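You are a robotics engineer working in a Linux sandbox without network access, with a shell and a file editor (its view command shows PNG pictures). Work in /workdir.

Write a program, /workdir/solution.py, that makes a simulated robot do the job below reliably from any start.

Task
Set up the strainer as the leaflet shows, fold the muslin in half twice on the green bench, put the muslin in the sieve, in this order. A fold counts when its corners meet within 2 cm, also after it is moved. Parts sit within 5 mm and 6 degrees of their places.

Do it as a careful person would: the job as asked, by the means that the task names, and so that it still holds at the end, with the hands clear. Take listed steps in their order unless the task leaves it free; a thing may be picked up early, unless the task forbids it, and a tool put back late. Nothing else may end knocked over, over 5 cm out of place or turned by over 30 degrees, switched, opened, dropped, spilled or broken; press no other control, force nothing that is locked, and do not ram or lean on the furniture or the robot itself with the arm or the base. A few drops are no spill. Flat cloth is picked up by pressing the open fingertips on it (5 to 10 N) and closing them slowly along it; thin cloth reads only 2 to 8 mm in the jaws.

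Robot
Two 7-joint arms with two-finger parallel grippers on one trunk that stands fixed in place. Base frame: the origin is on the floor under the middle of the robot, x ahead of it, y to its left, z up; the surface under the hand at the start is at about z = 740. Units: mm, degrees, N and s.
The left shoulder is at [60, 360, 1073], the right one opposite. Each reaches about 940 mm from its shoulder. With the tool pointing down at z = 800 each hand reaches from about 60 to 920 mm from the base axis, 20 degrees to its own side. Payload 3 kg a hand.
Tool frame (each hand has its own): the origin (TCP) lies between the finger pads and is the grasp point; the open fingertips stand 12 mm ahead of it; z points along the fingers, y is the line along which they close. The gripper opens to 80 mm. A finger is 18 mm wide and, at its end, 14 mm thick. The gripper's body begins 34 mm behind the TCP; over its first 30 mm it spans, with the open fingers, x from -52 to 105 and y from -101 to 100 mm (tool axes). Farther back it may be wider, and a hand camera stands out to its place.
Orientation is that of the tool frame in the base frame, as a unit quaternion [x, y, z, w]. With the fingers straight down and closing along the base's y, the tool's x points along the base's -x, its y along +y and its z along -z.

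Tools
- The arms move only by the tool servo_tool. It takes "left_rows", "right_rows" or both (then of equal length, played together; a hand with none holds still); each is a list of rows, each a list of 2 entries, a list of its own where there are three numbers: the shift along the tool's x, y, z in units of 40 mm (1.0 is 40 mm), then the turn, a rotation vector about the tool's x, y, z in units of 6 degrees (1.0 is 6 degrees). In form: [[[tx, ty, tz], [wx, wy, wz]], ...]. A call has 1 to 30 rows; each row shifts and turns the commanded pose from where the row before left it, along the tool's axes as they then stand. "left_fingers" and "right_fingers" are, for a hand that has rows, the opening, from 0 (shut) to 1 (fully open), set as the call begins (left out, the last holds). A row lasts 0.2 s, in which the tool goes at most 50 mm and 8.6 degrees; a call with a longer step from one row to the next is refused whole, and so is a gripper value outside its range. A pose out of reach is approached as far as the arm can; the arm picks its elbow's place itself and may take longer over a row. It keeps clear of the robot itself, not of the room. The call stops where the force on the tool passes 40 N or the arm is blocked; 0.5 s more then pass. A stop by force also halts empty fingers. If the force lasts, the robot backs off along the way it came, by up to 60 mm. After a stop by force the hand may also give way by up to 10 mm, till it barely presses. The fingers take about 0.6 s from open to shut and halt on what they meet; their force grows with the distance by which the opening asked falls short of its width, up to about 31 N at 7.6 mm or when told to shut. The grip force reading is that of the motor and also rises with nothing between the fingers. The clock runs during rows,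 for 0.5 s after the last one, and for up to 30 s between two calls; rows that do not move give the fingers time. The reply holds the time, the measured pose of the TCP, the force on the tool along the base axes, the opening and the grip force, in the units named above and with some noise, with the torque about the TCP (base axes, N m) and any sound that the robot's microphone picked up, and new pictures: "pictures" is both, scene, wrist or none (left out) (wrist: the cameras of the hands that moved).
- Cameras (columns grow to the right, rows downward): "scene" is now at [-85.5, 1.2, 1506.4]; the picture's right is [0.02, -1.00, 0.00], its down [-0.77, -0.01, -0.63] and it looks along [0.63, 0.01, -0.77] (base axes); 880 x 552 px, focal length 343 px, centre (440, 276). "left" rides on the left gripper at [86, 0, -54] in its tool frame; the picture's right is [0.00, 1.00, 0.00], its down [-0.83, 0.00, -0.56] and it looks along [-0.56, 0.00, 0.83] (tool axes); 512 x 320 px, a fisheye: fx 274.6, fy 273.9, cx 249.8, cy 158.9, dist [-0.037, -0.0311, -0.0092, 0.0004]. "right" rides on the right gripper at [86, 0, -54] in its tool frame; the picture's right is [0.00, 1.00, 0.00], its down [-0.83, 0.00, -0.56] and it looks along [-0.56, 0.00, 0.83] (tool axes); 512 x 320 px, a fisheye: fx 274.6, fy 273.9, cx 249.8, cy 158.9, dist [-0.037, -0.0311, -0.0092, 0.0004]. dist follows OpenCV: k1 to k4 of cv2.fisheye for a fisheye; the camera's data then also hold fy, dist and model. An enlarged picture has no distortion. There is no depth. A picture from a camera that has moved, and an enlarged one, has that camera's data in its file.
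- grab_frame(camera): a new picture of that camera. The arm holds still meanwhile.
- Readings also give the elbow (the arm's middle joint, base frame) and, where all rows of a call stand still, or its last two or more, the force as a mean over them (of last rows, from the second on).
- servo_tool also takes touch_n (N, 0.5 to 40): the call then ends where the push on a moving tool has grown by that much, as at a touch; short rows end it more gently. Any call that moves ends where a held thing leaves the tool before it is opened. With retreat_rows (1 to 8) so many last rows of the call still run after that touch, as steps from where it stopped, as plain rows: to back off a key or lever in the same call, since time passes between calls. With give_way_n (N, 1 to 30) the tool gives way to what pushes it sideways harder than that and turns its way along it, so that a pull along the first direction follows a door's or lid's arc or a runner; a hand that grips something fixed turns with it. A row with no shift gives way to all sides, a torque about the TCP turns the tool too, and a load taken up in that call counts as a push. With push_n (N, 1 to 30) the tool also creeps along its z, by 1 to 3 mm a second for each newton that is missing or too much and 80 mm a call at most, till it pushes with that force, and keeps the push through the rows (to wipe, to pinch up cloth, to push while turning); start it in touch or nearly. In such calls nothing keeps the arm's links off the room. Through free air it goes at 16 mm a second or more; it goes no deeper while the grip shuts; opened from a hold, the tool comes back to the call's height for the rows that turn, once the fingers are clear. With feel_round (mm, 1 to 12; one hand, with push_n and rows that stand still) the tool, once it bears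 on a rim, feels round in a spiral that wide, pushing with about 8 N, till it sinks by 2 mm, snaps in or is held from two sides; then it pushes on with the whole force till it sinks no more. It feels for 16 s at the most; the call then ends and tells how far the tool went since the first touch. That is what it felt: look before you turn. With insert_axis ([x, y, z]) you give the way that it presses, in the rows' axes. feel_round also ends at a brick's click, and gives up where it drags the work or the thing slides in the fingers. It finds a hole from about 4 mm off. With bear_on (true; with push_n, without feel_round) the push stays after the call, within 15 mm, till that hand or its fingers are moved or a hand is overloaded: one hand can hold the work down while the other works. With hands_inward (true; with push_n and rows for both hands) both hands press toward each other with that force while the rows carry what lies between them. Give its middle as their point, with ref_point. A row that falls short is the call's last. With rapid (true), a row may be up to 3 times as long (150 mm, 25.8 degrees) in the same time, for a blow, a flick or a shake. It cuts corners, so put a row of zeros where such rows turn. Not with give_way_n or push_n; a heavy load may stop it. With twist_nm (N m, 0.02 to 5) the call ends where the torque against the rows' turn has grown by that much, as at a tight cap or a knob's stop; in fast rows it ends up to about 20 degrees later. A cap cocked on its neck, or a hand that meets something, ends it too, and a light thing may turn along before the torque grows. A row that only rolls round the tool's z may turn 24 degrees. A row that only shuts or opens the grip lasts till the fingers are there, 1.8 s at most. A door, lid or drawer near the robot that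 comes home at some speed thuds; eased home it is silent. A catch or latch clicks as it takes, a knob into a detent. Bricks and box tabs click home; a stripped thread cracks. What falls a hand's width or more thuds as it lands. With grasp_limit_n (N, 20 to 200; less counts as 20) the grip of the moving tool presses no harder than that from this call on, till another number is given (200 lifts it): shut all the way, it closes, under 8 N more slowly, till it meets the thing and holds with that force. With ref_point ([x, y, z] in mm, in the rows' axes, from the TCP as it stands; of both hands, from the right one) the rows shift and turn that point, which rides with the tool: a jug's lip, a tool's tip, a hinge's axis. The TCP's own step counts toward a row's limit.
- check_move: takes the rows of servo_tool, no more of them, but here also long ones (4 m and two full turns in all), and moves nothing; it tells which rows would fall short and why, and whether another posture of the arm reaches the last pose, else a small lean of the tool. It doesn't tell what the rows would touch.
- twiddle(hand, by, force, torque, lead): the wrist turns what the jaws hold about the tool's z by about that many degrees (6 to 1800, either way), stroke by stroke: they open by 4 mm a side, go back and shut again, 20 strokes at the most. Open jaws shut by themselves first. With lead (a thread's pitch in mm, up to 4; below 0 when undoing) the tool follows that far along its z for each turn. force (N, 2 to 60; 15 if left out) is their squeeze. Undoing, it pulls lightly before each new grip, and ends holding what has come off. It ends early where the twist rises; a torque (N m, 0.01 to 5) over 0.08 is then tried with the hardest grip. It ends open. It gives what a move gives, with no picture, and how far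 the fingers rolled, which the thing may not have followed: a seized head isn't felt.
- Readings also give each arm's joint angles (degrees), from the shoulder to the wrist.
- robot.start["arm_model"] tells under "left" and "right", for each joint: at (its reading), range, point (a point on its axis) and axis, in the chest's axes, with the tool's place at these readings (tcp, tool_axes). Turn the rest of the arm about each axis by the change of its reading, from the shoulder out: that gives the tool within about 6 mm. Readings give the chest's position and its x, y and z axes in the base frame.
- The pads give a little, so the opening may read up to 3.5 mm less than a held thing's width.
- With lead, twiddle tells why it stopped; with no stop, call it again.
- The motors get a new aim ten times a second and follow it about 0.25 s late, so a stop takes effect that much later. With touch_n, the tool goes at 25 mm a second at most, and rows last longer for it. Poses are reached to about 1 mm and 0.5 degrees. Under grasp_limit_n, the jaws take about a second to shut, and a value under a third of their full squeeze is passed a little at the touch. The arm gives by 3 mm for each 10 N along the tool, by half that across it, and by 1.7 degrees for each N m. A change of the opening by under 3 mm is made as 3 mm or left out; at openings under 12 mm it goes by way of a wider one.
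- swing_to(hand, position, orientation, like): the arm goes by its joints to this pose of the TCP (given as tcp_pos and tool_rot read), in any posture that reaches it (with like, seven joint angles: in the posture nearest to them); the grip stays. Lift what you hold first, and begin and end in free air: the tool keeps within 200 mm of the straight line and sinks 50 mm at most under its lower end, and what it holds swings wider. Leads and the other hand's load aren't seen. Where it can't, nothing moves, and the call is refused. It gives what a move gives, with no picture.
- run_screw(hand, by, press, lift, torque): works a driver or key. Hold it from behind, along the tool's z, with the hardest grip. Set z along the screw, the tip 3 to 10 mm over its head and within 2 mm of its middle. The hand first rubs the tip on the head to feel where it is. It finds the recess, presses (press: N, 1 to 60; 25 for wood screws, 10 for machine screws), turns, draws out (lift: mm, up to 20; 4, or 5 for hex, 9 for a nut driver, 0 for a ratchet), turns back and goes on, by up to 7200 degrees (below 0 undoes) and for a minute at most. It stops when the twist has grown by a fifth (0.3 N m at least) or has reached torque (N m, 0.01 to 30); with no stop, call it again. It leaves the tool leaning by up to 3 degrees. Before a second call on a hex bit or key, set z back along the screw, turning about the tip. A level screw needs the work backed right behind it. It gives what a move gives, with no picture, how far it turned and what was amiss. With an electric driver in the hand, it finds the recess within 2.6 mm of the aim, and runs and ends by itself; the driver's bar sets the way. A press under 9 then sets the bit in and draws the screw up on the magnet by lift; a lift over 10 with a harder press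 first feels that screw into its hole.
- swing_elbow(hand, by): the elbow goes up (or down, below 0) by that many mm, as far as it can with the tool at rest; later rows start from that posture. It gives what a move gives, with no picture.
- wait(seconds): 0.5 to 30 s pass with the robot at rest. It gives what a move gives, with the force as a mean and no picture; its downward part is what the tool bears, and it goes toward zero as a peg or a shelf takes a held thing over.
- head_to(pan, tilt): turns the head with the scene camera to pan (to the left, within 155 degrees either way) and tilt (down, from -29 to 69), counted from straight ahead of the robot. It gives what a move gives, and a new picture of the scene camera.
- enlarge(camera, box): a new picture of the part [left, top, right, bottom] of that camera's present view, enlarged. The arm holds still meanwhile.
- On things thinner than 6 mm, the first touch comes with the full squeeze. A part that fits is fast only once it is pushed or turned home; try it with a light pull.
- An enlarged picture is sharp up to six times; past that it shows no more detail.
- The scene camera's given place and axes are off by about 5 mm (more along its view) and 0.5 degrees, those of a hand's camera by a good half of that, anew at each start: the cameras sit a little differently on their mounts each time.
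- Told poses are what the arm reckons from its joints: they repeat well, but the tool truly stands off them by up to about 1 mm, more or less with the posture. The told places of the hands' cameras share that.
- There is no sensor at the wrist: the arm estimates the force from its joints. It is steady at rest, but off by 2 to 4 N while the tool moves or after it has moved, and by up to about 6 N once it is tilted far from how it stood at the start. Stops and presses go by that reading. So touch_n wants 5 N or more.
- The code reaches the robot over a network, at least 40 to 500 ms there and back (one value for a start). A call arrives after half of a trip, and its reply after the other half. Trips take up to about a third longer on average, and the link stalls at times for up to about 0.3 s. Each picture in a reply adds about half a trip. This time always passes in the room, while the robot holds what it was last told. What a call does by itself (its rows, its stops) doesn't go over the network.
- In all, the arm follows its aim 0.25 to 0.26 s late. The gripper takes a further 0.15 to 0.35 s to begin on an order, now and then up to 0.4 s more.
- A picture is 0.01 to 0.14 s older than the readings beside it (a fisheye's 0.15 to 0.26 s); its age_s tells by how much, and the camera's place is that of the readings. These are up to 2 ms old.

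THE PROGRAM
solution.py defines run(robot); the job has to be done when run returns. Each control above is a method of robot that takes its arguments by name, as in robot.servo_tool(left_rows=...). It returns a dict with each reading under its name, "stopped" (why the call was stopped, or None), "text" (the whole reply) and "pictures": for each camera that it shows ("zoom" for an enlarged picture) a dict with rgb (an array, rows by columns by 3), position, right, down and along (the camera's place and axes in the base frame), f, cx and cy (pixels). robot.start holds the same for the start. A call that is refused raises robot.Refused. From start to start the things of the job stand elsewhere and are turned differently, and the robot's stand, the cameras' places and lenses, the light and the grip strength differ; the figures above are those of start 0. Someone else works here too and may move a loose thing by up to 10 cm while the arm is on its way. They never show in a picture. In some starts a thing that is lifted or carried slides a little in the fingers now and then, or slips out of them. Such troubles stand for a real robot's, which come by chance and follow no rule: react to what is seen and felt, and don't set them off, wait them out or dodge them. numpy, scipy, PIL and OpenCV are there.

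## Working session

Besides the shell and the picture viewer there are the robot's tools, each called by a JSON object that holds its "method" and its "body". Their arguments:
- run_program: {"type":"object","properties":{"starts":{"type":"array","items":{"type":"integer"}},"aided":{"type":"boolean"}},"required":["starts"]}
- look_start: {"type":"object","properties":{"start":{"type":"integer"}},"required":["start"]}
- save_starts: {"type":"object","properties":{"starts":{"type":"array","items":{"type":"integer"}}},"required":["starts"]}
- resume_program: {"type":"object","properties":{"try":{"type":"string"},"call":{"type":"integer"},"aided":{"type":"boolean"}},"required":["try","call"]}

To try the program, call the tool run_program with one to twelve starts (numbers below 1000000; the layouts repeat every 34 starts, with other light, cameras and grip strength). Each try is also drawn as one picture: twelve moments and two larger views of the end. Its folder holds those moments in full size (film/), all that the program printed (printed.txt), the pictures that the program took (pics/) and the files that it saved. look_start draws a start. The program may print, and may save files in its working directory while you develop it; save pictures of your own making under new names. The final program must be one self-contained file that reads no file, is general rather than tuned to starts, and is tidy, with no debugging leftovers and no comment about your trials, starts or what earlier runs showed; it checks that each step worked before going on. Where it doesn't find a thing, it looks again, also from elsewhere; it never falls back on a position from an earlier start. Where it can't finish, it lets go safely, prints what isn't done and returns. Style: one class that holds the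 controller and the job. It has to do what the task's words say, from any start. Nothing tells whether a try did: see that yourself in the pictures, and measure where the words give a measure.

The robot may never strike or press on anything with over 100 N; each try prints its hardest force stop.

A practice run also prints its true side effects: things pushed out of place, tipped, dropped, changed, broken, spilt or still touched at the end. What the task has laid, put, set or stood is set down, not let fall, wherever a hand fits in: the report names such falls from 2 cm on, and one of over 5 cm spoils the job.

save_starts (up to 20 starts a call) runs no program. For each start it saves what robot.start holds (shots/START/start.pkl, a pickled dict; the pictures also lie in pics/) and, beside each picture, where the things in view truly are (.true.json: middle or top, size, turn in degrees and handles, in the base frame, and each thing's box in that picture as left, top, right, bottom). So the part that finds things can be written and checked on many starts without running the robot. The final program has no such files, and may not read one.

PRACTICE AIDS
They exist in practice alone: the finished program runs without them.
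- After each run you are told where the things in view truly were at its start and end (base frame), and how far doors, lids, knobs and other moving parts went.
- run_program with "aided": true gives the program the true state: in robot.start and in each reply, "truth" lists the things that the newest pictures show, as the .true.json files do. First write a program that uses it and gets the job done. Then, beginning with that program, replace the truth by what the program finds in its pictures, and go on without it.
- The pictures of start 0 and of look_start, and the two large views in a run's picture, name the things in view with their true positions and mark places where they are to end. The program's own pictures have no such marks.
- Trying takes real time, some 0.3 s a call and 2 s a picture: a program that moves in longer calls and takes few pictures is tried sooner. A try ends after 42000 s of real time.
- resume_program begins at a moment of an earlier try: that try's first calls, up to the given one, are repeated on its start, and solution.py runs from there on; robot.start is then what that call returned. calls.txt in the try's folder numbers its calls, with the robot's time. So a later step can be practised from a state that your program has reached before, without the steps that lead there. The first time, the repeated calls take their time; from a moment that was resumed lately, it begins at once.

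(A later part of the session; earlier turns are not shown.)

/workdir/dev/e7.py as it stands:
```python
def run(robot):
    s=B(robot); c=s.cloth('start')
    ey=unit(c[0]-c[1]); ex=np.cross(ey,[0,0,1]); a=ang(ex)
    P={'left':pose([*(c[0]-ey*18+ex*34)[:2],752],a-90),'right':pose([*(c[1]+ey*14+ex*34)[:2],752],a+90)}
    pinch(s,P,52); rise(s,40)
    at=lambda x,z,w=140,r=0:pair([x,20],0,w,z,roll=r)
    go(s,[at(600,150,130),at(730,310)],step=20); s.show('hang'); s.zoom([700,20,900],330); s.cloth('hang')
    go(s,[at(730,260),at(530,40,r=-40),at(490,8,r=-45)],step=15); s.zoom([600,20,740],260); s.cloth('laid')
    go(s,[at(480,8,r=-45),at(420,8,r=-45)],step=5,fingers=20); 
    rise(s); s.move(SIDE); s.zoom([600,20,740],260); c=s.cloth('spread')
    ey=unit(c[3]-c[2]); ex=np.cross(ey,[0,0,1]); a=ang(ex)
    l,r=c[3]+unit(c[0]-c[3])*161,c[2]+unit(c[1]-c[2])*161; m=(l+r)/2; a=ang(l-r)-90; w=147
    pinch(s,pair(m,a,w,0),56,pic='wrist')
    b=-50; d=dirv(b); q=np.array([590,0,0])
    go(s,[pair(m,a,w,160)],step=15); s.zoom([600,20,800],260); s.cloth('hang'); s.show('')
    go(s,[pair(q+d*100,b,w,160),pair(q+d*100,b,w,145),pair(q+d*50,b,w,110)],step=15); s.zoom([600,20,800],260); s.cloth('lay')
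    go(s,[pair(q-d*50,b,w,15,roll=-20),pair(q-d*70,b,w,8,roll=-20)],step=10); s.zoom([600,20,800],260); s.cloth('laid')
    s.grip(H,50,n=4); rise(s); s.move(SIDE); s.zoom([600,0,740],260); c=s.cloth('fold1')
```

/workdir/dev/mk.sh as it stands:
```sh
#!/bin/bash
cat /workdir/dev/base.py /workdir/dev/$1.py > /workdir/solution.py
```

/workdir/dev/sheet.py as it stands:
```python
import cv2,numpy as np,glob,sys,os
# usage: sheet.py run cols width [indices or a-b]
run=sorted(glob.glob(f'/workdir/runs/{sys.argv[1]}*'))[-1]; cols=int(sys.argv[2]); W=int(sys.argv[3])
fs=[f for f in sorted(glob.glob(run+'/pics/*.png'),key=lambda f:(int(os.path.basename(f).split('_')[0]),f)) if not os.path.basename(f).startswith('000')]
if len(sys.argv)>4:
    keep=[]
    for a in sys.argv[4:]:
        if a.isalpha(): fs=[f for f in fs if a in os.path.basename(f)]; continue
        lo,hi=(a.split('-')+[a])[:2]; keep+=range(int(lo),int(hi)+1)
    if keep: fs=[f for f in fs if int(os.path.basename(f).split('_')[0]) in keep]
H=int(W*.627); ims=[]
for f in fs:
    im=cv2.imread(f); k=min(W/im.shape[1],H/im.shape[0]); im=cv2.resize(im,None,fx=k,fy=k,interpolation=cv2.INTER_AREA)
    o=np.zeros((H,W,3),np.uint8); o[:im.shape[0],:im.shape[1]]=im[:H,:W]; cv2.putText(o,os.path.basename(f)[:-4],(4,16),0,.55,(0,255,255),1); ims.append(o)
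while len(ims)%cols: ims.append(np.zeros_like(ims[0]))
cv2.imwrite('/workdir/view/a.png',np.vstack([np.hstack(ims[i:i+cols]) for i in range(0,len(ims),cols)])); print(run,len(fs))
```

{"method": "resume_program", "body": {"try": "009_start10", "call": 52, "aided": true}}

```text
start 10: the program crashed; ended at 172 s after 10 calls; force stops 1, the hardest at 40 N; side effects: muslin is still touched; picture: runs/015_start10/film.png
truly, at the start (base frame, mm): straining tub middle [751.0, -448.0, 777.0], turned 117.0 degrees; wooden bearer middle [489.0, 422.0, 759.0], turned 81.0 degrees; wooden bearer middle [438.0, -5.0, 759.0], turned -91.0 degrees; wooden bearer middle [517.0, -384.0, 759.0], turned 81.0 degrees; sieve middle [687.0, 338.0, 758.0], turned 10.0 degrees; muslin middle [667.0, 3.0, 750.0], its own corners [[517.0, 98.0, 741.0], [574.0, -137.0, 741.0], [784.0, -94.0, 741.0], [759.0, 152.0, 741.0]], 57% lying open; green bench top [770.0, 0.0, 740.0], turned -90.0 degrees; sieve top [687.0, 338.0, 744.0], turned 10.0 degrees
truly, at the end (base frame, mm): straining tub middle [751.0, -448.0, 777.0], turned 117.0 degrees; wooden bearer middle [688.0, -479.0, 819.0], turned 118.0 degrees; wooden bearer middle [752.0, -447.0, 819.0], turned -63.0 degrees; wooden bearer middle [817.0, -414.0, 819.0], turned 117.0 degrees; sieve middle [773.0, 363.0, 758.0], turned 10.0 degrees; muslin middle [603.0, 23.0, 750.0], its own corners [[515.0, 177.0, 747.0], [520.0, -136.0, 747.0], [762.0, -119.0, 741.0], [711.0, 199.0, 741.0]], 78% lying open; green bench top [770.0, 0.0, 740.0], turned -90.0 degrees; sieve top [773.0, 363.0, 744.0], turned 10.0 degrees; leaflet middle [938.0, -50.0, 873.0], turned -98.0 degrees
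Traceback (most recent call last):
  File "solution.py", line 113, in run
    go(s,[at(730,260),at(530,40,r=-40),at(490,8,r=-45)],step=15); s.zoom([600,20,740],260); s.cloth('laid')
    ~~^^^^^^^^^^^^^^^^^^^^^^^^^^^^^^^^^^^^^^^^^^^^^^^^^^^^^^^^^^
  File "solution.py", line 103, in go
    def go(s,ps,**k): return s.move({h:[p[h] for p in ps] for h in H},**k)
                             ~~~~~~^^^^^^^^^^^^^^^^^^^^^^^^^^^^^^^^^^^^^^^
  File "solution.py", line 56, in move
    r=s.upd(s.r.servo_tool(**args))
  File "solution.py", line 22, in upd
    if r.get('stopped') and 'asked' not in r['stopped']: raise SystemError('stop')
                                                         ^^^^^^^^^^^^^^^^^^^^^^^^^
SystemError: stop
```

```bash
cd /workdir; R=$(ls -d runs/* | tail -1); cut -c1-160 $R/log.txt; tail -1 $R/calls.txt; python3 dev/sheet.py "" 4 440
```

```text
start CLOTH top_z=776.0 [[517,98,741],[574,-137,741],[784,-94,741],[759,152,741]] lies_open=0.57
pinched 52 t=156.1 | l [554.5, 87.3, 754.1] F[-0.1, 0.5, 6.6] o2.3 g41.9 | r [604.5, -114.8, 752.6] F[-0.7, 1.2, 3.7] o2.1 g41.9
hang t=162.4 | l [729.9, 159.6, 1060.0] F[-0.1, 1.1, 0.7] o2.3 g41.7 | r [730.2, -120.4, 1060.5] F[-1.1, 0.7, -2.6] o2.1 g42.2
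hang CLOTH top_z=1067.0 [[721,176,1030],[724,-135,1030],[740,-117,788],[701,186,835]] lies_open=0.17
STOP stopped in row 29 (right hand): the force on the tool passed its limit at 40 N (the readings are from after the stop); the commanded pose is now the m
62 171.9 s servo_tool
/workdir/runs/015_start10 2
```

View /workdir/view/a.png

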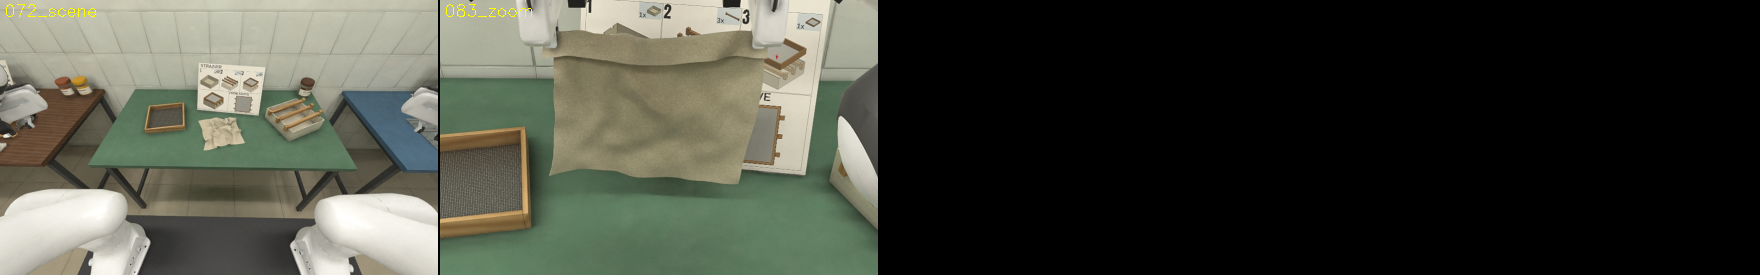

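```bash
cd /workdir && python3 - <<'E'
t=open('dev/e7.py').read()
t=t.replace("r=-40","r=-15").replace("r=-45","r=-15").replace("fingers=20","fingers=24")
open('dev/e7.py','w').write(t)
E
dev/mk.sh e7
```

```text
(no output)
```

{"method": "resume_program", "body": {"try": "009_start10", "call": 52, "aided": true}}

```text
start 10: the program crashed; ended at 220 s after 37 calls; force stops 0; side effects: muslin is still touched; picture: runs/016_start10/film.png
truly, at the start (base frame, mm): straining tub middle [751.0, -448.0, 777.0], turned 117.0 degrees; wooden bearer middle [489.0, 422.0, 759.0], turned 81.0 degrees; wooden bearer middle [438.0, -5.0, 759.0], turned -91.0 degrees; wooden bearer middle [517.0, -384.0, 759.0], turned 81.0 degrees; sieve middle [687.0, 338.0, 758.0], turned 10.0 degrees; muslin middle [667.0, 3.0, 750.0], its own corners [[517.0, 98.0, 741.0], [574.0, -137.0, 741.0], [784.0, -94.0, 741.0], [759.0, 152.0, 741.0]], 57% lying open; green bench top [770.0, 0.0, 740.0], turned -90.0 degrees; sieve top [687.0, 338.0, 744.0], turned 10.0 degrees
truly, at the end (base frame, mm): sieve middle [773.0, 363.0, 758.0], turned 10.0 degrees; muslin middle [587.0, 30.0, 746.0], its own corners [[517.0, 176.0, 745.0], [507.0, -116.0, 741.0], [746.0, -115.0, 741.0], [692.0, 202.0, 741.0]], 76% lying open; green bench top [770.0, 0.0, 740.0], turned -90.0 degrees; leaflet middle [938.0, -50.0, 873.0], turned -98.0 degrees
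Traceback (most recent call last):
  File "solution.py", line 118, in run
    pinch(s,pair(m,a,w,0),56,pic='wrist')
    ~~~~~^^^^^^^^^^^^^^^^^^^^^^^^^^^^^^^^
  File "solution.py", line 94, in pinch
    raise SystemError('no pinch')
SystemError: no pinch
```

```bash
cd /workdir; R=$(ls -d runs/* | tail -1); cut -c1-160 $R/log.txt; tail -1 $R/calls.txt; python3 dev/sheet.py "" 4 440 73-200
```

```text
start CLOTH top_z=776.0 [[517,98,741],[574,-137,741],[784,-94,741],[759,152,741]] lies_open=0.57
pinched 52 t=157.6 | l [554.4, 87.1, 753.7] F[-2.2, 0.4, 5.0] o2.5 g41.9 | r [605.0, -115.3, 752.5] F[0.2, 2.4, 5.3] o2.1 g41.9
hang t=163.3 | l [729.6, 160.0, 1060.7] F[-0.6, 0.4, 0.3] o2.5 g41.7 | r [729.6, -120.0, 1060.6] F[-1.3, 0.8, -0.7] o2.1 g42.2
hang CLOTH top_z=1068.0 [[722,180,1032],[722,-136,1030],[737,-112,788],[689,174,835]] lies_open=0.15
laid CLOTH top_z=779.0 [[509,180,741],[509,-134,741],[752,-115,741],[670,191,741]] lies_open=0.77
spread CLOTH top_z=774.0 [[504,178,741],[506,-132,741],[749,-116,741],[676,195,741]] lies_open=0.82
pinched 56 t=191.0 | l [519.0, 170.3, 754.9] F[-1.9, -0.9, 4.6] o0.0 g31.7 | r [586.2, -117.3, 752.6] F[-0.3, 1.0, 4.8] o0.0 g21.4
pinched 64 t=206.0 | l [518.1, 169.2, 753.4] F[-0.2, -0.2, 4.6] o3.7 g10.2 | r [586.0, -116.4, 752.4] F[-0.1, 0.3, 5.2] o0.0 g33.0
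pinched 72 t=216.1 | r [585.9, -116.9, 752.6] F[-0.9, 1.1, 5.1] o0.0 g32.1
89 219.5 s servo_tool
/workdir/runs/016_start10 8
```

View /workdir/view/a.png

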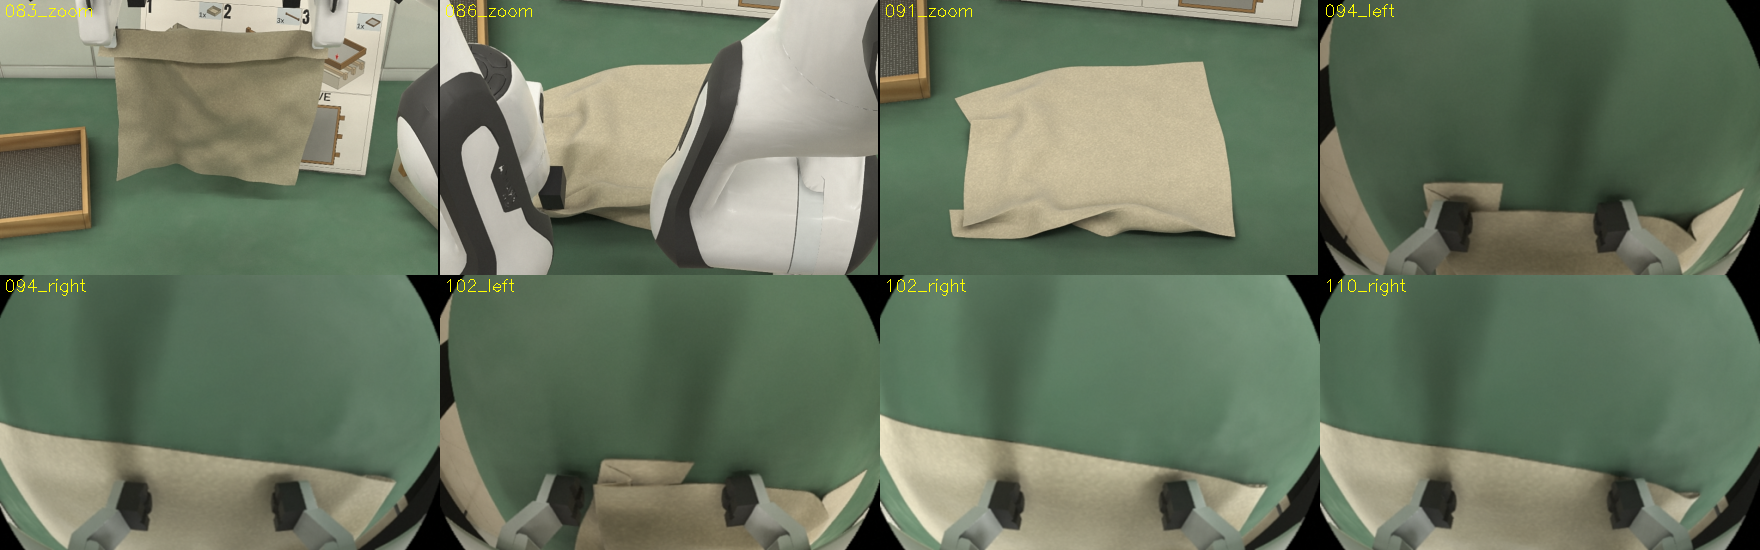

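```bash
cd /workdir && ls && ls dev runs && cat dev/base.py && cat dev/mk.sh && cat dev/sheet.py
```

```text
dev
pics
runs
shots
solution.py
start0
view
dev:
base.py
col.py
e1.py
e2.py
e3.py
e4.py
e5.py
e6.py
e7.py
list.py
mk.sh
mont.py
sheet.py

runs:
003_start2
004_start10
005_start8
006_start8
007_start12
008_start12
009_start10
010_start10
011_start10
012_start10
013_start10
014_start10
015_start10
016_start10
import numpy as np, cv2, pickle, time
from scipy.spatial.transform import Rotation as Rot, Slerp
Z=740.0
_log=open('log.txt','a')
import builtins
def print(*a): builtins.print(*a,file=_log,flush=True)
def rot(axis,deg):
    a=np.asarray(axis,float); return Rot.from_rotvec(a/np.linalg.norm(a)*np.radians(deg)).as_matrix()
DOWN=np.diag([-1.,1,-1])
def pose(p,yaw=0,lean=None,tx=0,ty=0):
    T=np.eye(4); T[:3,3]=p
    R=rot([0,0,1],yaw)@DOWN@rot([1,0,0],tx)@rot([0,1,0],ty)
    if lean is not None and np.linalg.norm(lean)>0:
        R=rot([-lean[1],lean[0],0],np.linalg.norm(lean))@R
    T[:3,:3]=R; return T
class B:
    def __init__(s,robot):
        s.r=robot; s.st=dict(robot.start); s.t0=time.time()
    def upd(s,r):
        s.st.update(r); 
        if r.get('stopped'): print('STOP',r['stopped'][:150])
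        if r.get('stopped') and 'asked' not in r['stopped']: raise SystemError('stop')
        for k in r:
            if not any(x in k for x in ('tcp_pos','tool_rot','ft_','opening','grip_force','joint','elbow','chest','head','truth','pictures','text','stopped','time_s','mean force','taken','stops so far','times;')): print('  EXTRA',k,r[k])
        return r
    def T(s,h):
        T=np.eye(4); T[:3,3]=s.st[h+'_tcp_pos']; T[:3,:3]=Rot.from_quat(s.st[h+'_tool_rot']).as_matrix(); return T
    def show(s,tag,hs=('left','right')):
        print(f"{tag} t={s.st['time_s']}",*[f"| {h[0]} {s.st[h+'_tcp_pos']} F{s.st[h+'_ft_force']} o{s.st[h+'_opening']} g{s.st[h+'_grip_force']}" for h in hs])
    def move(s,paths,step=40,turn=8,fingers=None,hold=0,**kw):
        paths={h:[s.T(h)]+(list(p) if isinstance(p,list) else [p]) for h,p in paths.items()}
        n=max(len(p) for p in paths.values())
        for p in paths.values(): p+= [p[-1]]*(n-len(p))
        dense={h:[] for h in paths}
        for i in range(n-1):
            k=1
            for p in paths.values():
                k=max(k,np.ceil(np.linalg.norm(p[i+1][:3,3]-p[i][:3,3])/step),np.ceil(np.degrees(Rot.from_matrix(p[i][:3,:3].T@p[i+1][:3,:3]).magnitude())/turn))
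            k=int(k)
            for h,p in paths.items():
                rv=Rot.from_matrix(p[i][:3,:3].T@p[i+1][:3,:3]).as_rotvec()
                for j in range(1,k+1):
                    T=np.eye(4); T[:3,3]=p[i][:3,3]+(p[i+1][:3,3]-p[i][:3,3])*j/k; T[:3,:3]=p[i][:3,:3]@Rot.from_rotvec(rv*j/k).as_matrix()
                    dense[h].append(T)
        for h in dense: dense[h]+=[dense[h][-1]]*hold
        N=len(next(iter(dense.values())))
        for a in range(0,N,30):
            args=dict(kw)
            for h,d in dense.items():
                prev=s.T(h); rows=[]
                for T in d[a:a+30]:
                    D=np.linalg.inv(prev)@T
                    rows.append([np.round(D[:3,3]/40,5).tolist(),np.round(np.degrees(Rot.from_matrix(D[:3,:3]).as_rotvec())/6,5).tolist()]); prev=T
                args[h+'_rows']=rows
                if fingers is not None and a==0: args[h+'_fingers']=(fingers[h] if isinstance(fingers,dict) else fingers)/80
            r=s.upd(s.r.servo_tool(**args))
            if r['stopped']: break
        return r
    def grip(s,hs,mm,n=5,**kw):
        a={}
        for h in hs: a[h+'_rows']=[[[0,0,0],[0,0,0]]]*n; a[h+'_fingers']=mm/80
        return s.upd(s.r.servo_tool(**a,**kw))
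    def off(s,h,d):
        T=s.T(h); T[:3,3]+=d; return T
    def thing(s,n):
        t=s.st['truth']; t=t['things'] if isinstance(t,dict) else t
        return [x for x in t if x['name']==n and 'centre' in x]
    def cloth(s,tag=''):
        m=s.thing('muslin')
        if not m: print(tag,'no muslin'); return None
        m=m[0]; print(tag,'CLOTH',*[str(np.round(v).astype(int).tolist()).replace(' ','') if isinstance(v,list) else f'{k}={v}' for k,v in m.items() if k not in('name','corners','box','centre')]); return np.array(m['own_corners'])
    def zoom(s,P,mm):
        p=s.r.start['pictures'].get('scene') if not hasattr(s,'cam') else s.cam
        if p is None: p=s.upd(s.r.grab_frame(camera='scene'))['pictures']['scene']
        s.cam=p
        d=np.array(P)-p['position']; z=d@p['along']
        u=np.array([p['cx']+p['f']*(d@p['right'])/z,p['cy']+p['f']*(d@p['down'])/z]); w=p['f']*mm/z
        return s.upd(s.r.enlarge(camera='scene',box=[max(0,int(u[0]-w)),max(0,int(u[1]-w*.627)),min(880,int(u[0]+w)),min(552,int(u[1]+w*.627))]))['pictures']['zoom']
PARK={'right':pose([300,-640,1120],0),'left':pose([300,640,1120],0)}
H=['left','right']; SG={'left':1,'right':-1}
def dirv(a): return rot([0,0,1],a)@[1.,0,0]
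def ang(v): return np.degrees(np.arctan2(v[1],v[0]))
def unit(v): v=np.array([v[0],v[1],0.]); return v/np.linalg.norm(v)
def up(T,z): T=T.copy(); T[2,3]+=z; return T

def pinch(s,P,op=56,F=5,pic='none',must=True,hi=100):
    s.move({h:up(T,hi) for h,T in P.items()},fingers=op)
    for k in range(3):
        s.move({h:up(T,14) for h,T in P.items()},fingers=op); s.move({h:up(T,6) for h,T in P.items()},pictures=pic)
        s.grip(list(P),op,n=4,push_n=F); s.grip(list(P),0,n=4,push_n=F); s.grip(list(P),0,n=2); s.show(f'pinched {op}',list(P))
        P={h:T for h,T in P.items() if s.st[h+'_opening']<.5}
        if not P or not must: return
        s.move({h:up(T,30) for h,T in P.items()}); op=min(80,op+8); s.grip(list(P),op,n=4)
    raise SystemError('no pinch')
def pair(m,a,w,z,tilt=0,roll=0):
    """two hands back to back; a = heading square to the line between them"""
    o={}
    for h in H:
        n=dirv(a+90*SG[h]); T=pose([0,0,0],a-90*SG[h],lean=n[:2]*tilt)
        T[:3,:3]=rot(dirv(a+90),roll)@T[:3,:3]
        T[:3,3]=np.array([m[0],m[1],740+z+9*np.sin(np.radians(tilt))])+n*w-12*T[:3,2]; o[h]=T
    return o
def go(s,ps,**k): return s.move({h:[p[h] for p in ps] for h in H},**k)
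def rise(s,z=130,hs=H,**k): s.move({h:up(s.T(h),z) for h in hs},step=25,**k)
SIDE={'left':pose([380,480,1020],-60),'right':pose([380,-480,1020],60)}
#!/bin/bash
cat /workdir/dev/base.py /workdir/dev/$1.py > /workdir/solution.py
import cv2,numpy as np,glob,sys,os
# usage: sheet.py run cols width [indices or a-b]
run=sorted(glob.glob(f'/workdir/runs/{sys.argv[1]}*'))[-1]; cols=int(sys.argv[2]); W=int(sys.argv[3])
fs=[f for f in sorted(glob.glob(run+'/pics/*.png'),key=lambda f:(int(os.path.basename(f).split('_')[0]),f)) if not os.path.basename(f).startswith('000')]
if len(sys.argv)>4:
    keep=[]
    for a in sys.argv[4:]:
        if a.isalpha(): fs=[f for f in fs if a in os.path.basename(f)]; continue
        lo,hi=(a.split('-')+[a])[:2]; keep+=range(int(lo),int(hi)+1)
    if keep: fs=[f for f in fs if int(os.path.basename(f).split('_')[0]) in keep]
H=int(W*.627); ims=[]
for f in fs:
    im=cv2.imread(f); k=min(W/im.shape[1],H/im.shape[0]); im=cv2.resize(im,None,fx=k,fy=k,interpolation=cv2.INTER_AREA)
    o=np.zeros((H,W,3),np.uint8); o[:im.shape[0],:im.shape[1]]=im[:H,:W]; cv2.putText(o,os.path.basename(f)[:-4],(4,16),0,.55,(0,255,255),1); ims.append(o)
while len(ims)%cols: ims.append(np.zeros_like(ims[0]))
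cv2.imwrite('/workdir/view/a.png',np.vstack([np.hstack(ims[i:i+cols]) for i in range(0,len(ims),cols)])); print(run,len(fs))
```

```bash
cd /workdir && cat dev/e4.py && cat dev/e5.py && cat dev/e7.py
```

```text
def run(robot):
    s=B(robot)
    PARK={'right':pose([300,-640,1120],-45),'left':pose([300,640,1120],45)}
    s.move(PARK,pictures='scene')
    sv=s.thing('sieve')[0]; bs=s.thing('wooden bearer'); tub=s.thing('straining tub')[0]
    front=[t for t in s.st['truth'] if t['name']=='green bench'][0]['top'][0]-350
    d=lambda a:rot([0,0,1],a)@[1,0,0]
    def pp(h,p,a,q,b,z,zc):
        s.move({h:[pose([*p[:2],930],a),pose([*p[:2],790],a)]},fingers=40); s.move({h:pose([*p[:2],762],a)},step=10); s.grip([h],0)
        s.move({h:[pose([*p[:2],zc],a),pose([*q[:2],zc],b),pose([*q[:2],z+28],b)]},step=30); s.move({h:pose([*q[:2],z+24],b)})
        s.move({h:pose([*q[:2],z-4],b)},touch_n=6); s.show('down',[h]); s.grip([h],34); s.move({h:pose([*q[:2],950],b)})
    ta=tub['yaw']%180
    for k,b in zip((1,0,-1),bs[::-1]):
        a=b['yaw']%180; c=np.array(b['centre'])
        if c[1]>150:
            n=np.array([front+35,0,0]); pp('left',c,a-180,n,-90,762,800); s.move({'left':PARK['left']}); c,a=n,90
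        pp('right',c-d(a)*55,a,tub['centre']-d(ta)*55+d(ta-90)*75*k,ta,817,875)
    a=(sv['yaw']+45)%90-45; n=np.array([front+130,290,0])
    pp('left',sv['centre']-d(a)*112.5,a-90,n-d(0)*112.5,-90,762,800); s.move({'left':PARK['left']})
    ta=(ta+45)%90-45
    pp('right',n-d(90)*112.5,0,tub['centre']-d(ta)*112.5,ta-90,845,900)
    s.move(PARK,pictures='scene')
def run(robot):
    s=B(robot); c=s.cloth('start')
    def corner(c,h,d=44):
        ey=unit(c[0]-c[1]); ex=np.cross(ey,[0,0,1]); a=ang(ex); g=SG[h]
        return pose([*(c[0 if g>0 else 1]+unit(ex-g*ey)*d)[:2],752],a+45*g)
    pinch(s,{'left':corner(c,'left',34)},42)
    s.move({'left':[s.off('left',[0,0,20]),s.off('left',[0,50,20])]},step=15); c=s.cloth()
    s.zoom([560,20,800],300); c=s.cloth()
    pinch(s,{'right':corner(c,'right')},56)
    def at(x,z,w=126,y=20,a=45): return {h:pose([x,y+SG[h]*w,752+z],SG[h]*a) for h in H}
    def go(pts,**k): s.move({h:[at(*p)[h] for p in pts] for h in H},**k)
    go([(580,40,118),(600,150,122),(700,310,122)],step=20,pictures='wrist'); s.zoom([700,20,900],330); s.cloth('hang'); s.show('')
    go([(700,260,122),(480,40,122),(480,10,122)],step=15); s.cloth('laid')
    s.grip(H,76,n=5); s.move({h:up(s.T(h),130) for h in H}); s.move(PARK); s.zoom([600,20,740],260); c=s.cloth('spread')
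    P={h:corner(c,h) for h in H}; pinch(s,P,56)
    go([(490,40),(560,150),(600,300),(470,300)],step=20); s.zoom([470,20,900],330); s.cloth('hang'); s.show('')
    go([(480,270),(540,250),(620,210)],step=12); s.zoom([560,20,800],300); c=s.cloth('trail')
    x0=c[2:,0].mean()
    go([(x0+165,140)],step=12); s.zoom([560,20,800],300); c=s.cloth('half'); x0=c[2:,0].mean(); y=c[2:,1].mean()
    go([(x0+160,125),(x0+120,105),(x0+75,75,128,y),(x0+45,40,130,y),(x0+31,12,130,y)],step=10,pictures='wrist'); s.zoom([560,20,800],300); c=s.cloth('down')
    s.grip(H,76,n=5); 
    s.move({h:up(s.T(h),130) for h in H},pictures='wrist'); s.move(PARK); s.zoom([x0+80,20,740],230); s.cloth('end')
def run(robot):
    s=B(robot); c=s.cloth('start')
    ey=unit(c[0]-c[1]); ex=np.cross(ey,[0,0,1]); a=ang(ex)
    P={'left':pose([*(c[0]-ey*18+ex*34)[:2],752],a-90),'right':pose([*(c[1]+ey*14+ex*34)[:2],752],a+90)}
    pinch(s,P,52); rise(s,40)
    at=lambda x,z,w=140,r=0:pair([x,20],0,w,z,roll=r)
    go(s,[at(600,150,130),at(730,310)],step=20); s.show('hang'); s.zoom([700,20,900],330); s.cloth('hang')
    go(s,[at(730,260),at(530,40,r=-15),at(490,8,r=-15)],step=15); s.zoom([600,20,740],260); s.cloth('laid')
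    go(s,[at(480,8,r=-15),at(420,8,r=-15)],step=5,fingers=24); 
    rise(s); s.move(SIDE); s.zoom([600,20,740],260); c=s.cloth('spread')
    ey=unit(c[3]-c[2]); ex=np.cross(ey,[0,0,1]); a=ang(ex)
    l,r=c[3]+unit(c[0]-c[3])*161,c[2]+unit(c[1]-c[2])*161; m=(l+r)/2; a=ang(l-r)-90; w=147
    pinch(s,pair(m,a,w,0),56,pic='wrist')
    b=-50; d=dirv(b); q=np.array([590,0,0])
    go(s,[pair(m,a,w,160)],step=15); s.zoom([600,20,800],260); s.cloth('hang'); s.show('')
    go(s,[pair(q+d*100,b,w,160),pair(q+d*100,b,w,145),pair(q+d*50,b,w,110)],step=15); s.zoom([600,20,800],260); s.cloth('lay')
    go(s,[pair(q-d*50,b,w,15,roll=-20),pair(q-d*70,b,w,8,roll=-20)],step=10); s.zoom([600,20,800],260); s.cloth('laid')
    s.grip(H,50,n=4); rise(s); s.move(SIDE); s.zoom([600,0,740],260); c=s.cloth('fold1')
```

View /workdir/start0/pics/000_scene.png

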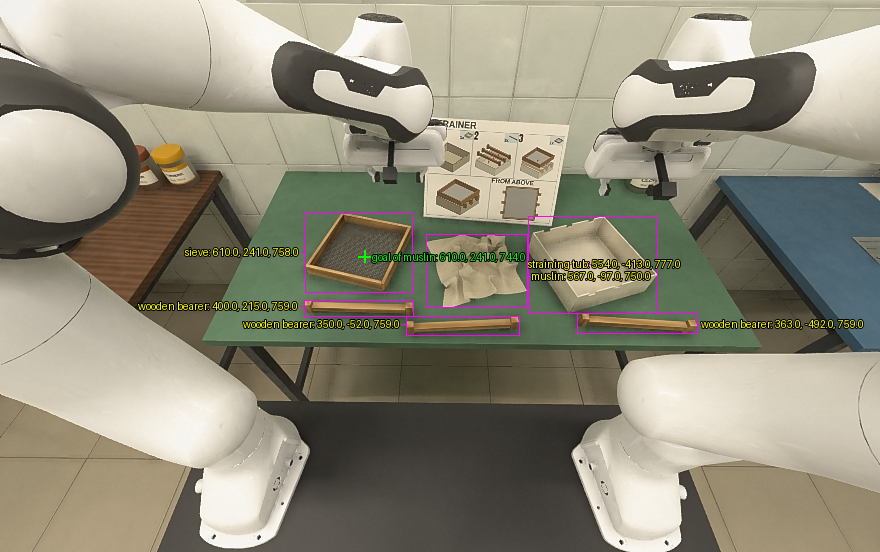

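```bash
cd /workdir && for r in 012 013 014 015 016; do echo == $r; cat runs/${r}_*/log.txt | cut -c1-260; done; tail -25 runs/016_start10/calls.txt | cut -c1-200; cat shots/8/pics/000_scene.true.json | head -c 2500
```

```text
== 012
start CLOTH top_z=776.0 [[517,98,741],[574,-137,741],[784,-94,741],[759,152,741]] lies_open=0.57
pinched 42 t=154.6 | l [546.0, 79.4, 753.8] F[-0.1, 1.2, 4.5] o0.0 g32.6
pinched 50 t=165.2 | l [546.6, 79.9, 753.5] F[0.8, 1.3, 4.6] o1.6 g42.0
 CLOTH top_z=772.0 [[535,140,752],[540,-145,741],[784,-93,741],[774,160,741]] lies_open=0.72
 CLOTH top_z=772.0 [[535,140,753],[540,-145,741],[784,-93,741],[774,160,741]] lies_open=0.72
pinched 56 t=182.2 | r [571.1, -113.0, 752.5] F[0.8, 3.5, 5.6] o2.3 g41.8
hang CLOTH top_z=1061.0 [[690,151,1048],[696,-110,1032],[737,-148,806],[716,166,797]] lies_open=0.2
 t=186.8 | l [700.9, 141.8, 1060.9] F[-2.3, -0.8, -1.5] o1.6 g42.2 | r [701.1, -102.5, 1058.1] F[-0.5, 2.6, -1.1] o2.3 g42.1
laid CLOTH top_z=767.0 [[472,157,748],[472,-111,741],[716,-152,742],[726,166,741]] lies_open=0.87
spread CLOTH top_z=760.0 [[455,168,741],[434,-128,741],[719,-153,742],[726,167,741]] lies_open=0.92
pinched 56 t=215.1 | l [484.4, 133.9, 754.0] F[-0.9, -2.4, 6.0] o1.6 g36.8 | r [467.4, -98.0, 752.7] F[-0.7, 4.4, 2.2] o2.1 g42.3
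hang CLOTH top_z=1057.0 [[448,144,1034],[449,-118,1020],[529,-161,804],[478,142,762]] lies_open=0.17
 t=220.9 | l [472.2, 142.9, 1050.1] F[0.8, -10.1, 0.8] o1.6 g36.8 | r [469.9, -103.6, 1050.3] F[0.6, 10.5, -0.9] o2.1 g42.1
trail CLOTH top_z=969.0 [[596,145,947],[600,-118,930],[595,-178,741],[511,133,741]] lies_open=0.31
half CLOTH top_z=900.0 [[695,144,878],[698,-119,861],[601,-184,741],[538,130,741]] lies_open=0.55
down CLOTH top_z=771.0 [[579,92,742],[580,-174,742],[579,-196,741],[558,127,741]] lies_open=0.47
end CLOTH top_z=764.0 [[555,107,742],[564,-176,741],[579,-196,741],[556,122,741]] lies_open=0.5
== 013
start CLOTH top_z=764.0 [[555,107,742],[564,-176,741],[579,-196,741],[556,122,741]] lies_open=0.5
pinched 70 t=268.5 | r [634.3, -31.5, 752.7] F[1.3, 0.2, 4.9] o3.0 g11.3
60 CLOTH top_z=826.0 [[550,73,742],[542,-107,741],[573,-150,741],[554,81,741]] lies_open=0.34
170 CLOTH top_z=935.0 [[561,-32,772],[565,-39,804],[585,-54,767],[574,-30,765]] lies_open=0.14
lay CLOTH top_z=825.0 [[548,28,741],[571,-100,741],[581,-47,741],[575,-9,741]] lies_open=0.24
laid CLOTH top_z=790.0 [[552,-14,741],[572,-131,741],[582,-78,741],[589,-35,741]] lies_open=0.25
end CLOTH top_z=783.0 [[542,9,741],[575,-131,741],[581,-65,741],[582,-8,741]] lies_open=0.28
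== 014
down t=195.6 | l [525.4, 143.0, 754.6] F[-0.6, -0.6, 0.0] o1.6 g41.5 | r [525.5, -100.6, 757.5] F[0.0, 2.6, 0.4] o2.3 g42.1
open t=198.0 | l [525.4, 142.9, 753.3] F[-1.3, 0.1, 3.8] o63.9 g0.1 | r [525.4, -100.6, 755.1] F[0.1, 0.6, 1.8] o64.2 g0.0
open CLOTH top_z=769.0 [[508,163,746],[524,-122,741],[751,-159,741],[735,156,741]] lies_open=0.79
drag t=201.5 | l [486.1, 157.3, 753.3] F[1.7, -0.7, 2.5] o64.2 g0.6 | r [486.3, -113.8, 752.6] F[1.5, 2.0, 3.4] o64.4 g0.8
spread CLOTH top_z=767.0 [[468,177,741],[471,-132,741],[718,-177,741],[721,136,741]] lies_open=0.86
pinched 56 t=220.3 | l [594.7, 141.7, 753.9] F[-1.5, 0.8, 4.3] o2.1 g41.6 | r [595.4, -140.1, 753.0] F[-0.3, 1.0, 5.2] o2.1 g28.8
hang CLOTH top_z=916.0 [[599,196,793],[568,-108,741],[608,-179,803],[580,137,767]] lies_open=0.14
 t=223.3 | l [594.7, 142.8, 909.2] F[-1.5, -1.1, -2.4] o1.8 g42.2 | r [593.4, -141.0, 909.8] F[1.8, 1.0, -1.5] o2.1 g28.5
lay CLOTH top_z=857.0 [[791,69,744],[555,-123,741],[504,-175,748],[745,17,741]] lies_open=0.27
laid CLOTH top_z=764.0 [[762,107,741],[551,-114,741],[468,-135,741],[724,56,741]] lies_open=0.53
fold1 CLOTH top_z=758.0 [[764,98,741],[551,-113,741],[467,-135,741],[725,51,741]] lies_open=0.55
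== 015
start CLOTH top_z=776.0 [[517,98,741],[574,-137,741],[784,-94,741],[759,152,741]] lies_open=0.57
pinched 52 t=156.1 | l [554.5, 87.3, 754.1] F[-0.1, 0.5, 6.6] o2.3 g41.9 | r [604.5, -114.8, 752.6] F[-0.7, 1.2, 3.7] o2.1 g41.9
hang t=162.4 | l [729.9, 159.6, 1060.0] F[-0.1, 1.1, 0.7] o2.3 g41.7 | r [730.2, -120.4, 1060.5] F[-1.1, 0.7, -2.6] o2.1 g42.2
hang CLOTH top_z=1067.0 [[721,176,1030],[724,-135,1030],[740,-117,788],[701,186,835]] lies_open=0.17
STOP stopped in row 29 (right hand): the force on the tool passed its limit at 40 N (the readings are from after the stop); the commanded pose is now the m
== 016
start CLOTH top_z=776.0 [[517,98,741],[574,-137,741],[784,-94,741],[759,152,741]] lies_open=0.57
pinched 52 t=157.6 | l [554.4, 87.1, 753.7] F[-2.2, 0.4, 5.0] o2.5 g41.9 | r [605.0, -115.3, 752.5] F[0.2, 2.4, 5.3] o2.1 g41.9
hang t=163.3 | l [729.6, 160.0, 1060.7] F[-0.6, 0.4, 0.3] o2.5 g41.7 | r [729.6, -120.0, 1060.6] F[-1.3, 0.8, -0.7] o2.1 g42.2
hang CLOTH top_z=1068.0 [[722,180,1032],[722,-136,1030],[737,-112,788],[689,174,835]] lies_open=0.15
laid CLOTH top_z=779.0 [[509,180,741],[509,-134,741],[752,-115,741],[670,191,741]] lies_open=0.77
spread CLOTH top_z=774.0 [[504,178,741],[506,-132,741],[749,-116,741],[676,195,741]] lies_open=0.82
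pinched 56 t=191.0 | l [519.0, 170.3, 754.9] F[-1.9, -0.9, 4.6] o0.0 g31.7 | r [586.2, -117.3, 752.6] F[-0.3, 1.0, 4.8] o0.0 g21.4
pinched 64 t=206.0 | l [518.1, 169.2, 753.4] F[-0.2, -0.2, 4.6] o3.7 g10.2 | r [586.0, -116.4, 752.4] F[-0.1, 0.3, 5.2] o0.0 g33.0
pinched 72 t=216.1 | r [585.9, -116.9, 752.6] F[-0.9, 1.1, 5.1] o0.0 g32.1
65 176.4 s servo_tool
66 179.3 s servo_tool
67 179.6 s enlarge
68 183.1 s servo_tool
69 184.4 s servo_tool
70 185.5 s servo_tool
71 187.3 s servo_tool
72 189.7 s servo_tool
73 191.0 s servo_tool
74 192.2 s servo_tool
75 194.5 s servo_tool
76 195.5 s servo_tool
77 196.5 s servo_tool
78 198.4 s servo_tool
79 204.8 s servo_tool
80 206.0 s servo_tool
81 207.0 s servo_tool
82 209.2 s servo_tool
83 210.1 s servo_tool
84 211.1 s servo_tool
85 212.8 s servo_tool
86 214.9 s servo_tool
87 216.1 s servo_tool
88 217.1 s servo_tool
89 219.5 s servo_tool
{"time_s": 0.0, "things": [{"name": "straining tub", "centre": [562.0, -429.0, 777.0], "size": [240.0, 240.0, 75.0], "yaw": 161.0, "tilt": 0, "foot_top_z": [740.0, 815.0], "box": [520, 191, 633, 292]}, {"name": "wooden bearer", "centre": [338.0, 210.0, 759.0], "size": [279.0, 18.0, 38.0], "yaw": -85.0, "tilt": 0, "foot_top_z": [740.0, 778.0], "box": [241, 328, 381, 369]}, {"name": "wooden bearer", "centre": [321.0, -109.0, 759.0], "size": [279.0, 18.0, 38.0], "yaw": -78.0, "tilt": 0, "foot_top_z": [740.0, 778.0], "box": [400, 313, 526, 366]}, {"name": "wooden bearer", "centre": [312.0, -434.0, 759.0], "size": [279.0, 18.0, 38.0], "yaw": -88.0, "tilt": 0, "foot_top_z": [740.0, 778.0], "box": [548, 311, 678, 343]}, {"name": "sieve", "centre": [558.0, 233.0, 758.0], "size": [236.0, 236.0, 36.0], "yaw": 116.0, "tilt": 0, "foot_top_z": [740.0, 776.0], "box": [246, 219, 377, 331]}, {"name": "muslin", "centre":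 [572.0, -100.0, 740.0], "corners": [[391.0, 51.0, 741.0], [422.0, -270.0, 741.0], [745.0, -245.0, 741.0], [713.0, 76.0, 741.0]], "top_z": 741.0, "own_corners": [[391.0, 51.0, 741.0], [422.0, -270.0, 741.0], [745.0, -245.0, 741.0], [713.0, 76.0, 741.0]], "lies_open": 1.0, "box": [375, 207, 525, 324]}, {"name": "green bench", "top": [620.0, -100.0, 740.0], "size": [1380.0, 700.0], "yaw": -90.0}, {"name": "sieve", "top": [558.0, 233.0, 744.0], "size": [214.0, 214.0], "yaw": 116.0}]}
```

```bash
cd /workdir && python3 dev/sheet.py 016 3 480
```

```text
/workdir/runs/016_start10 9
```

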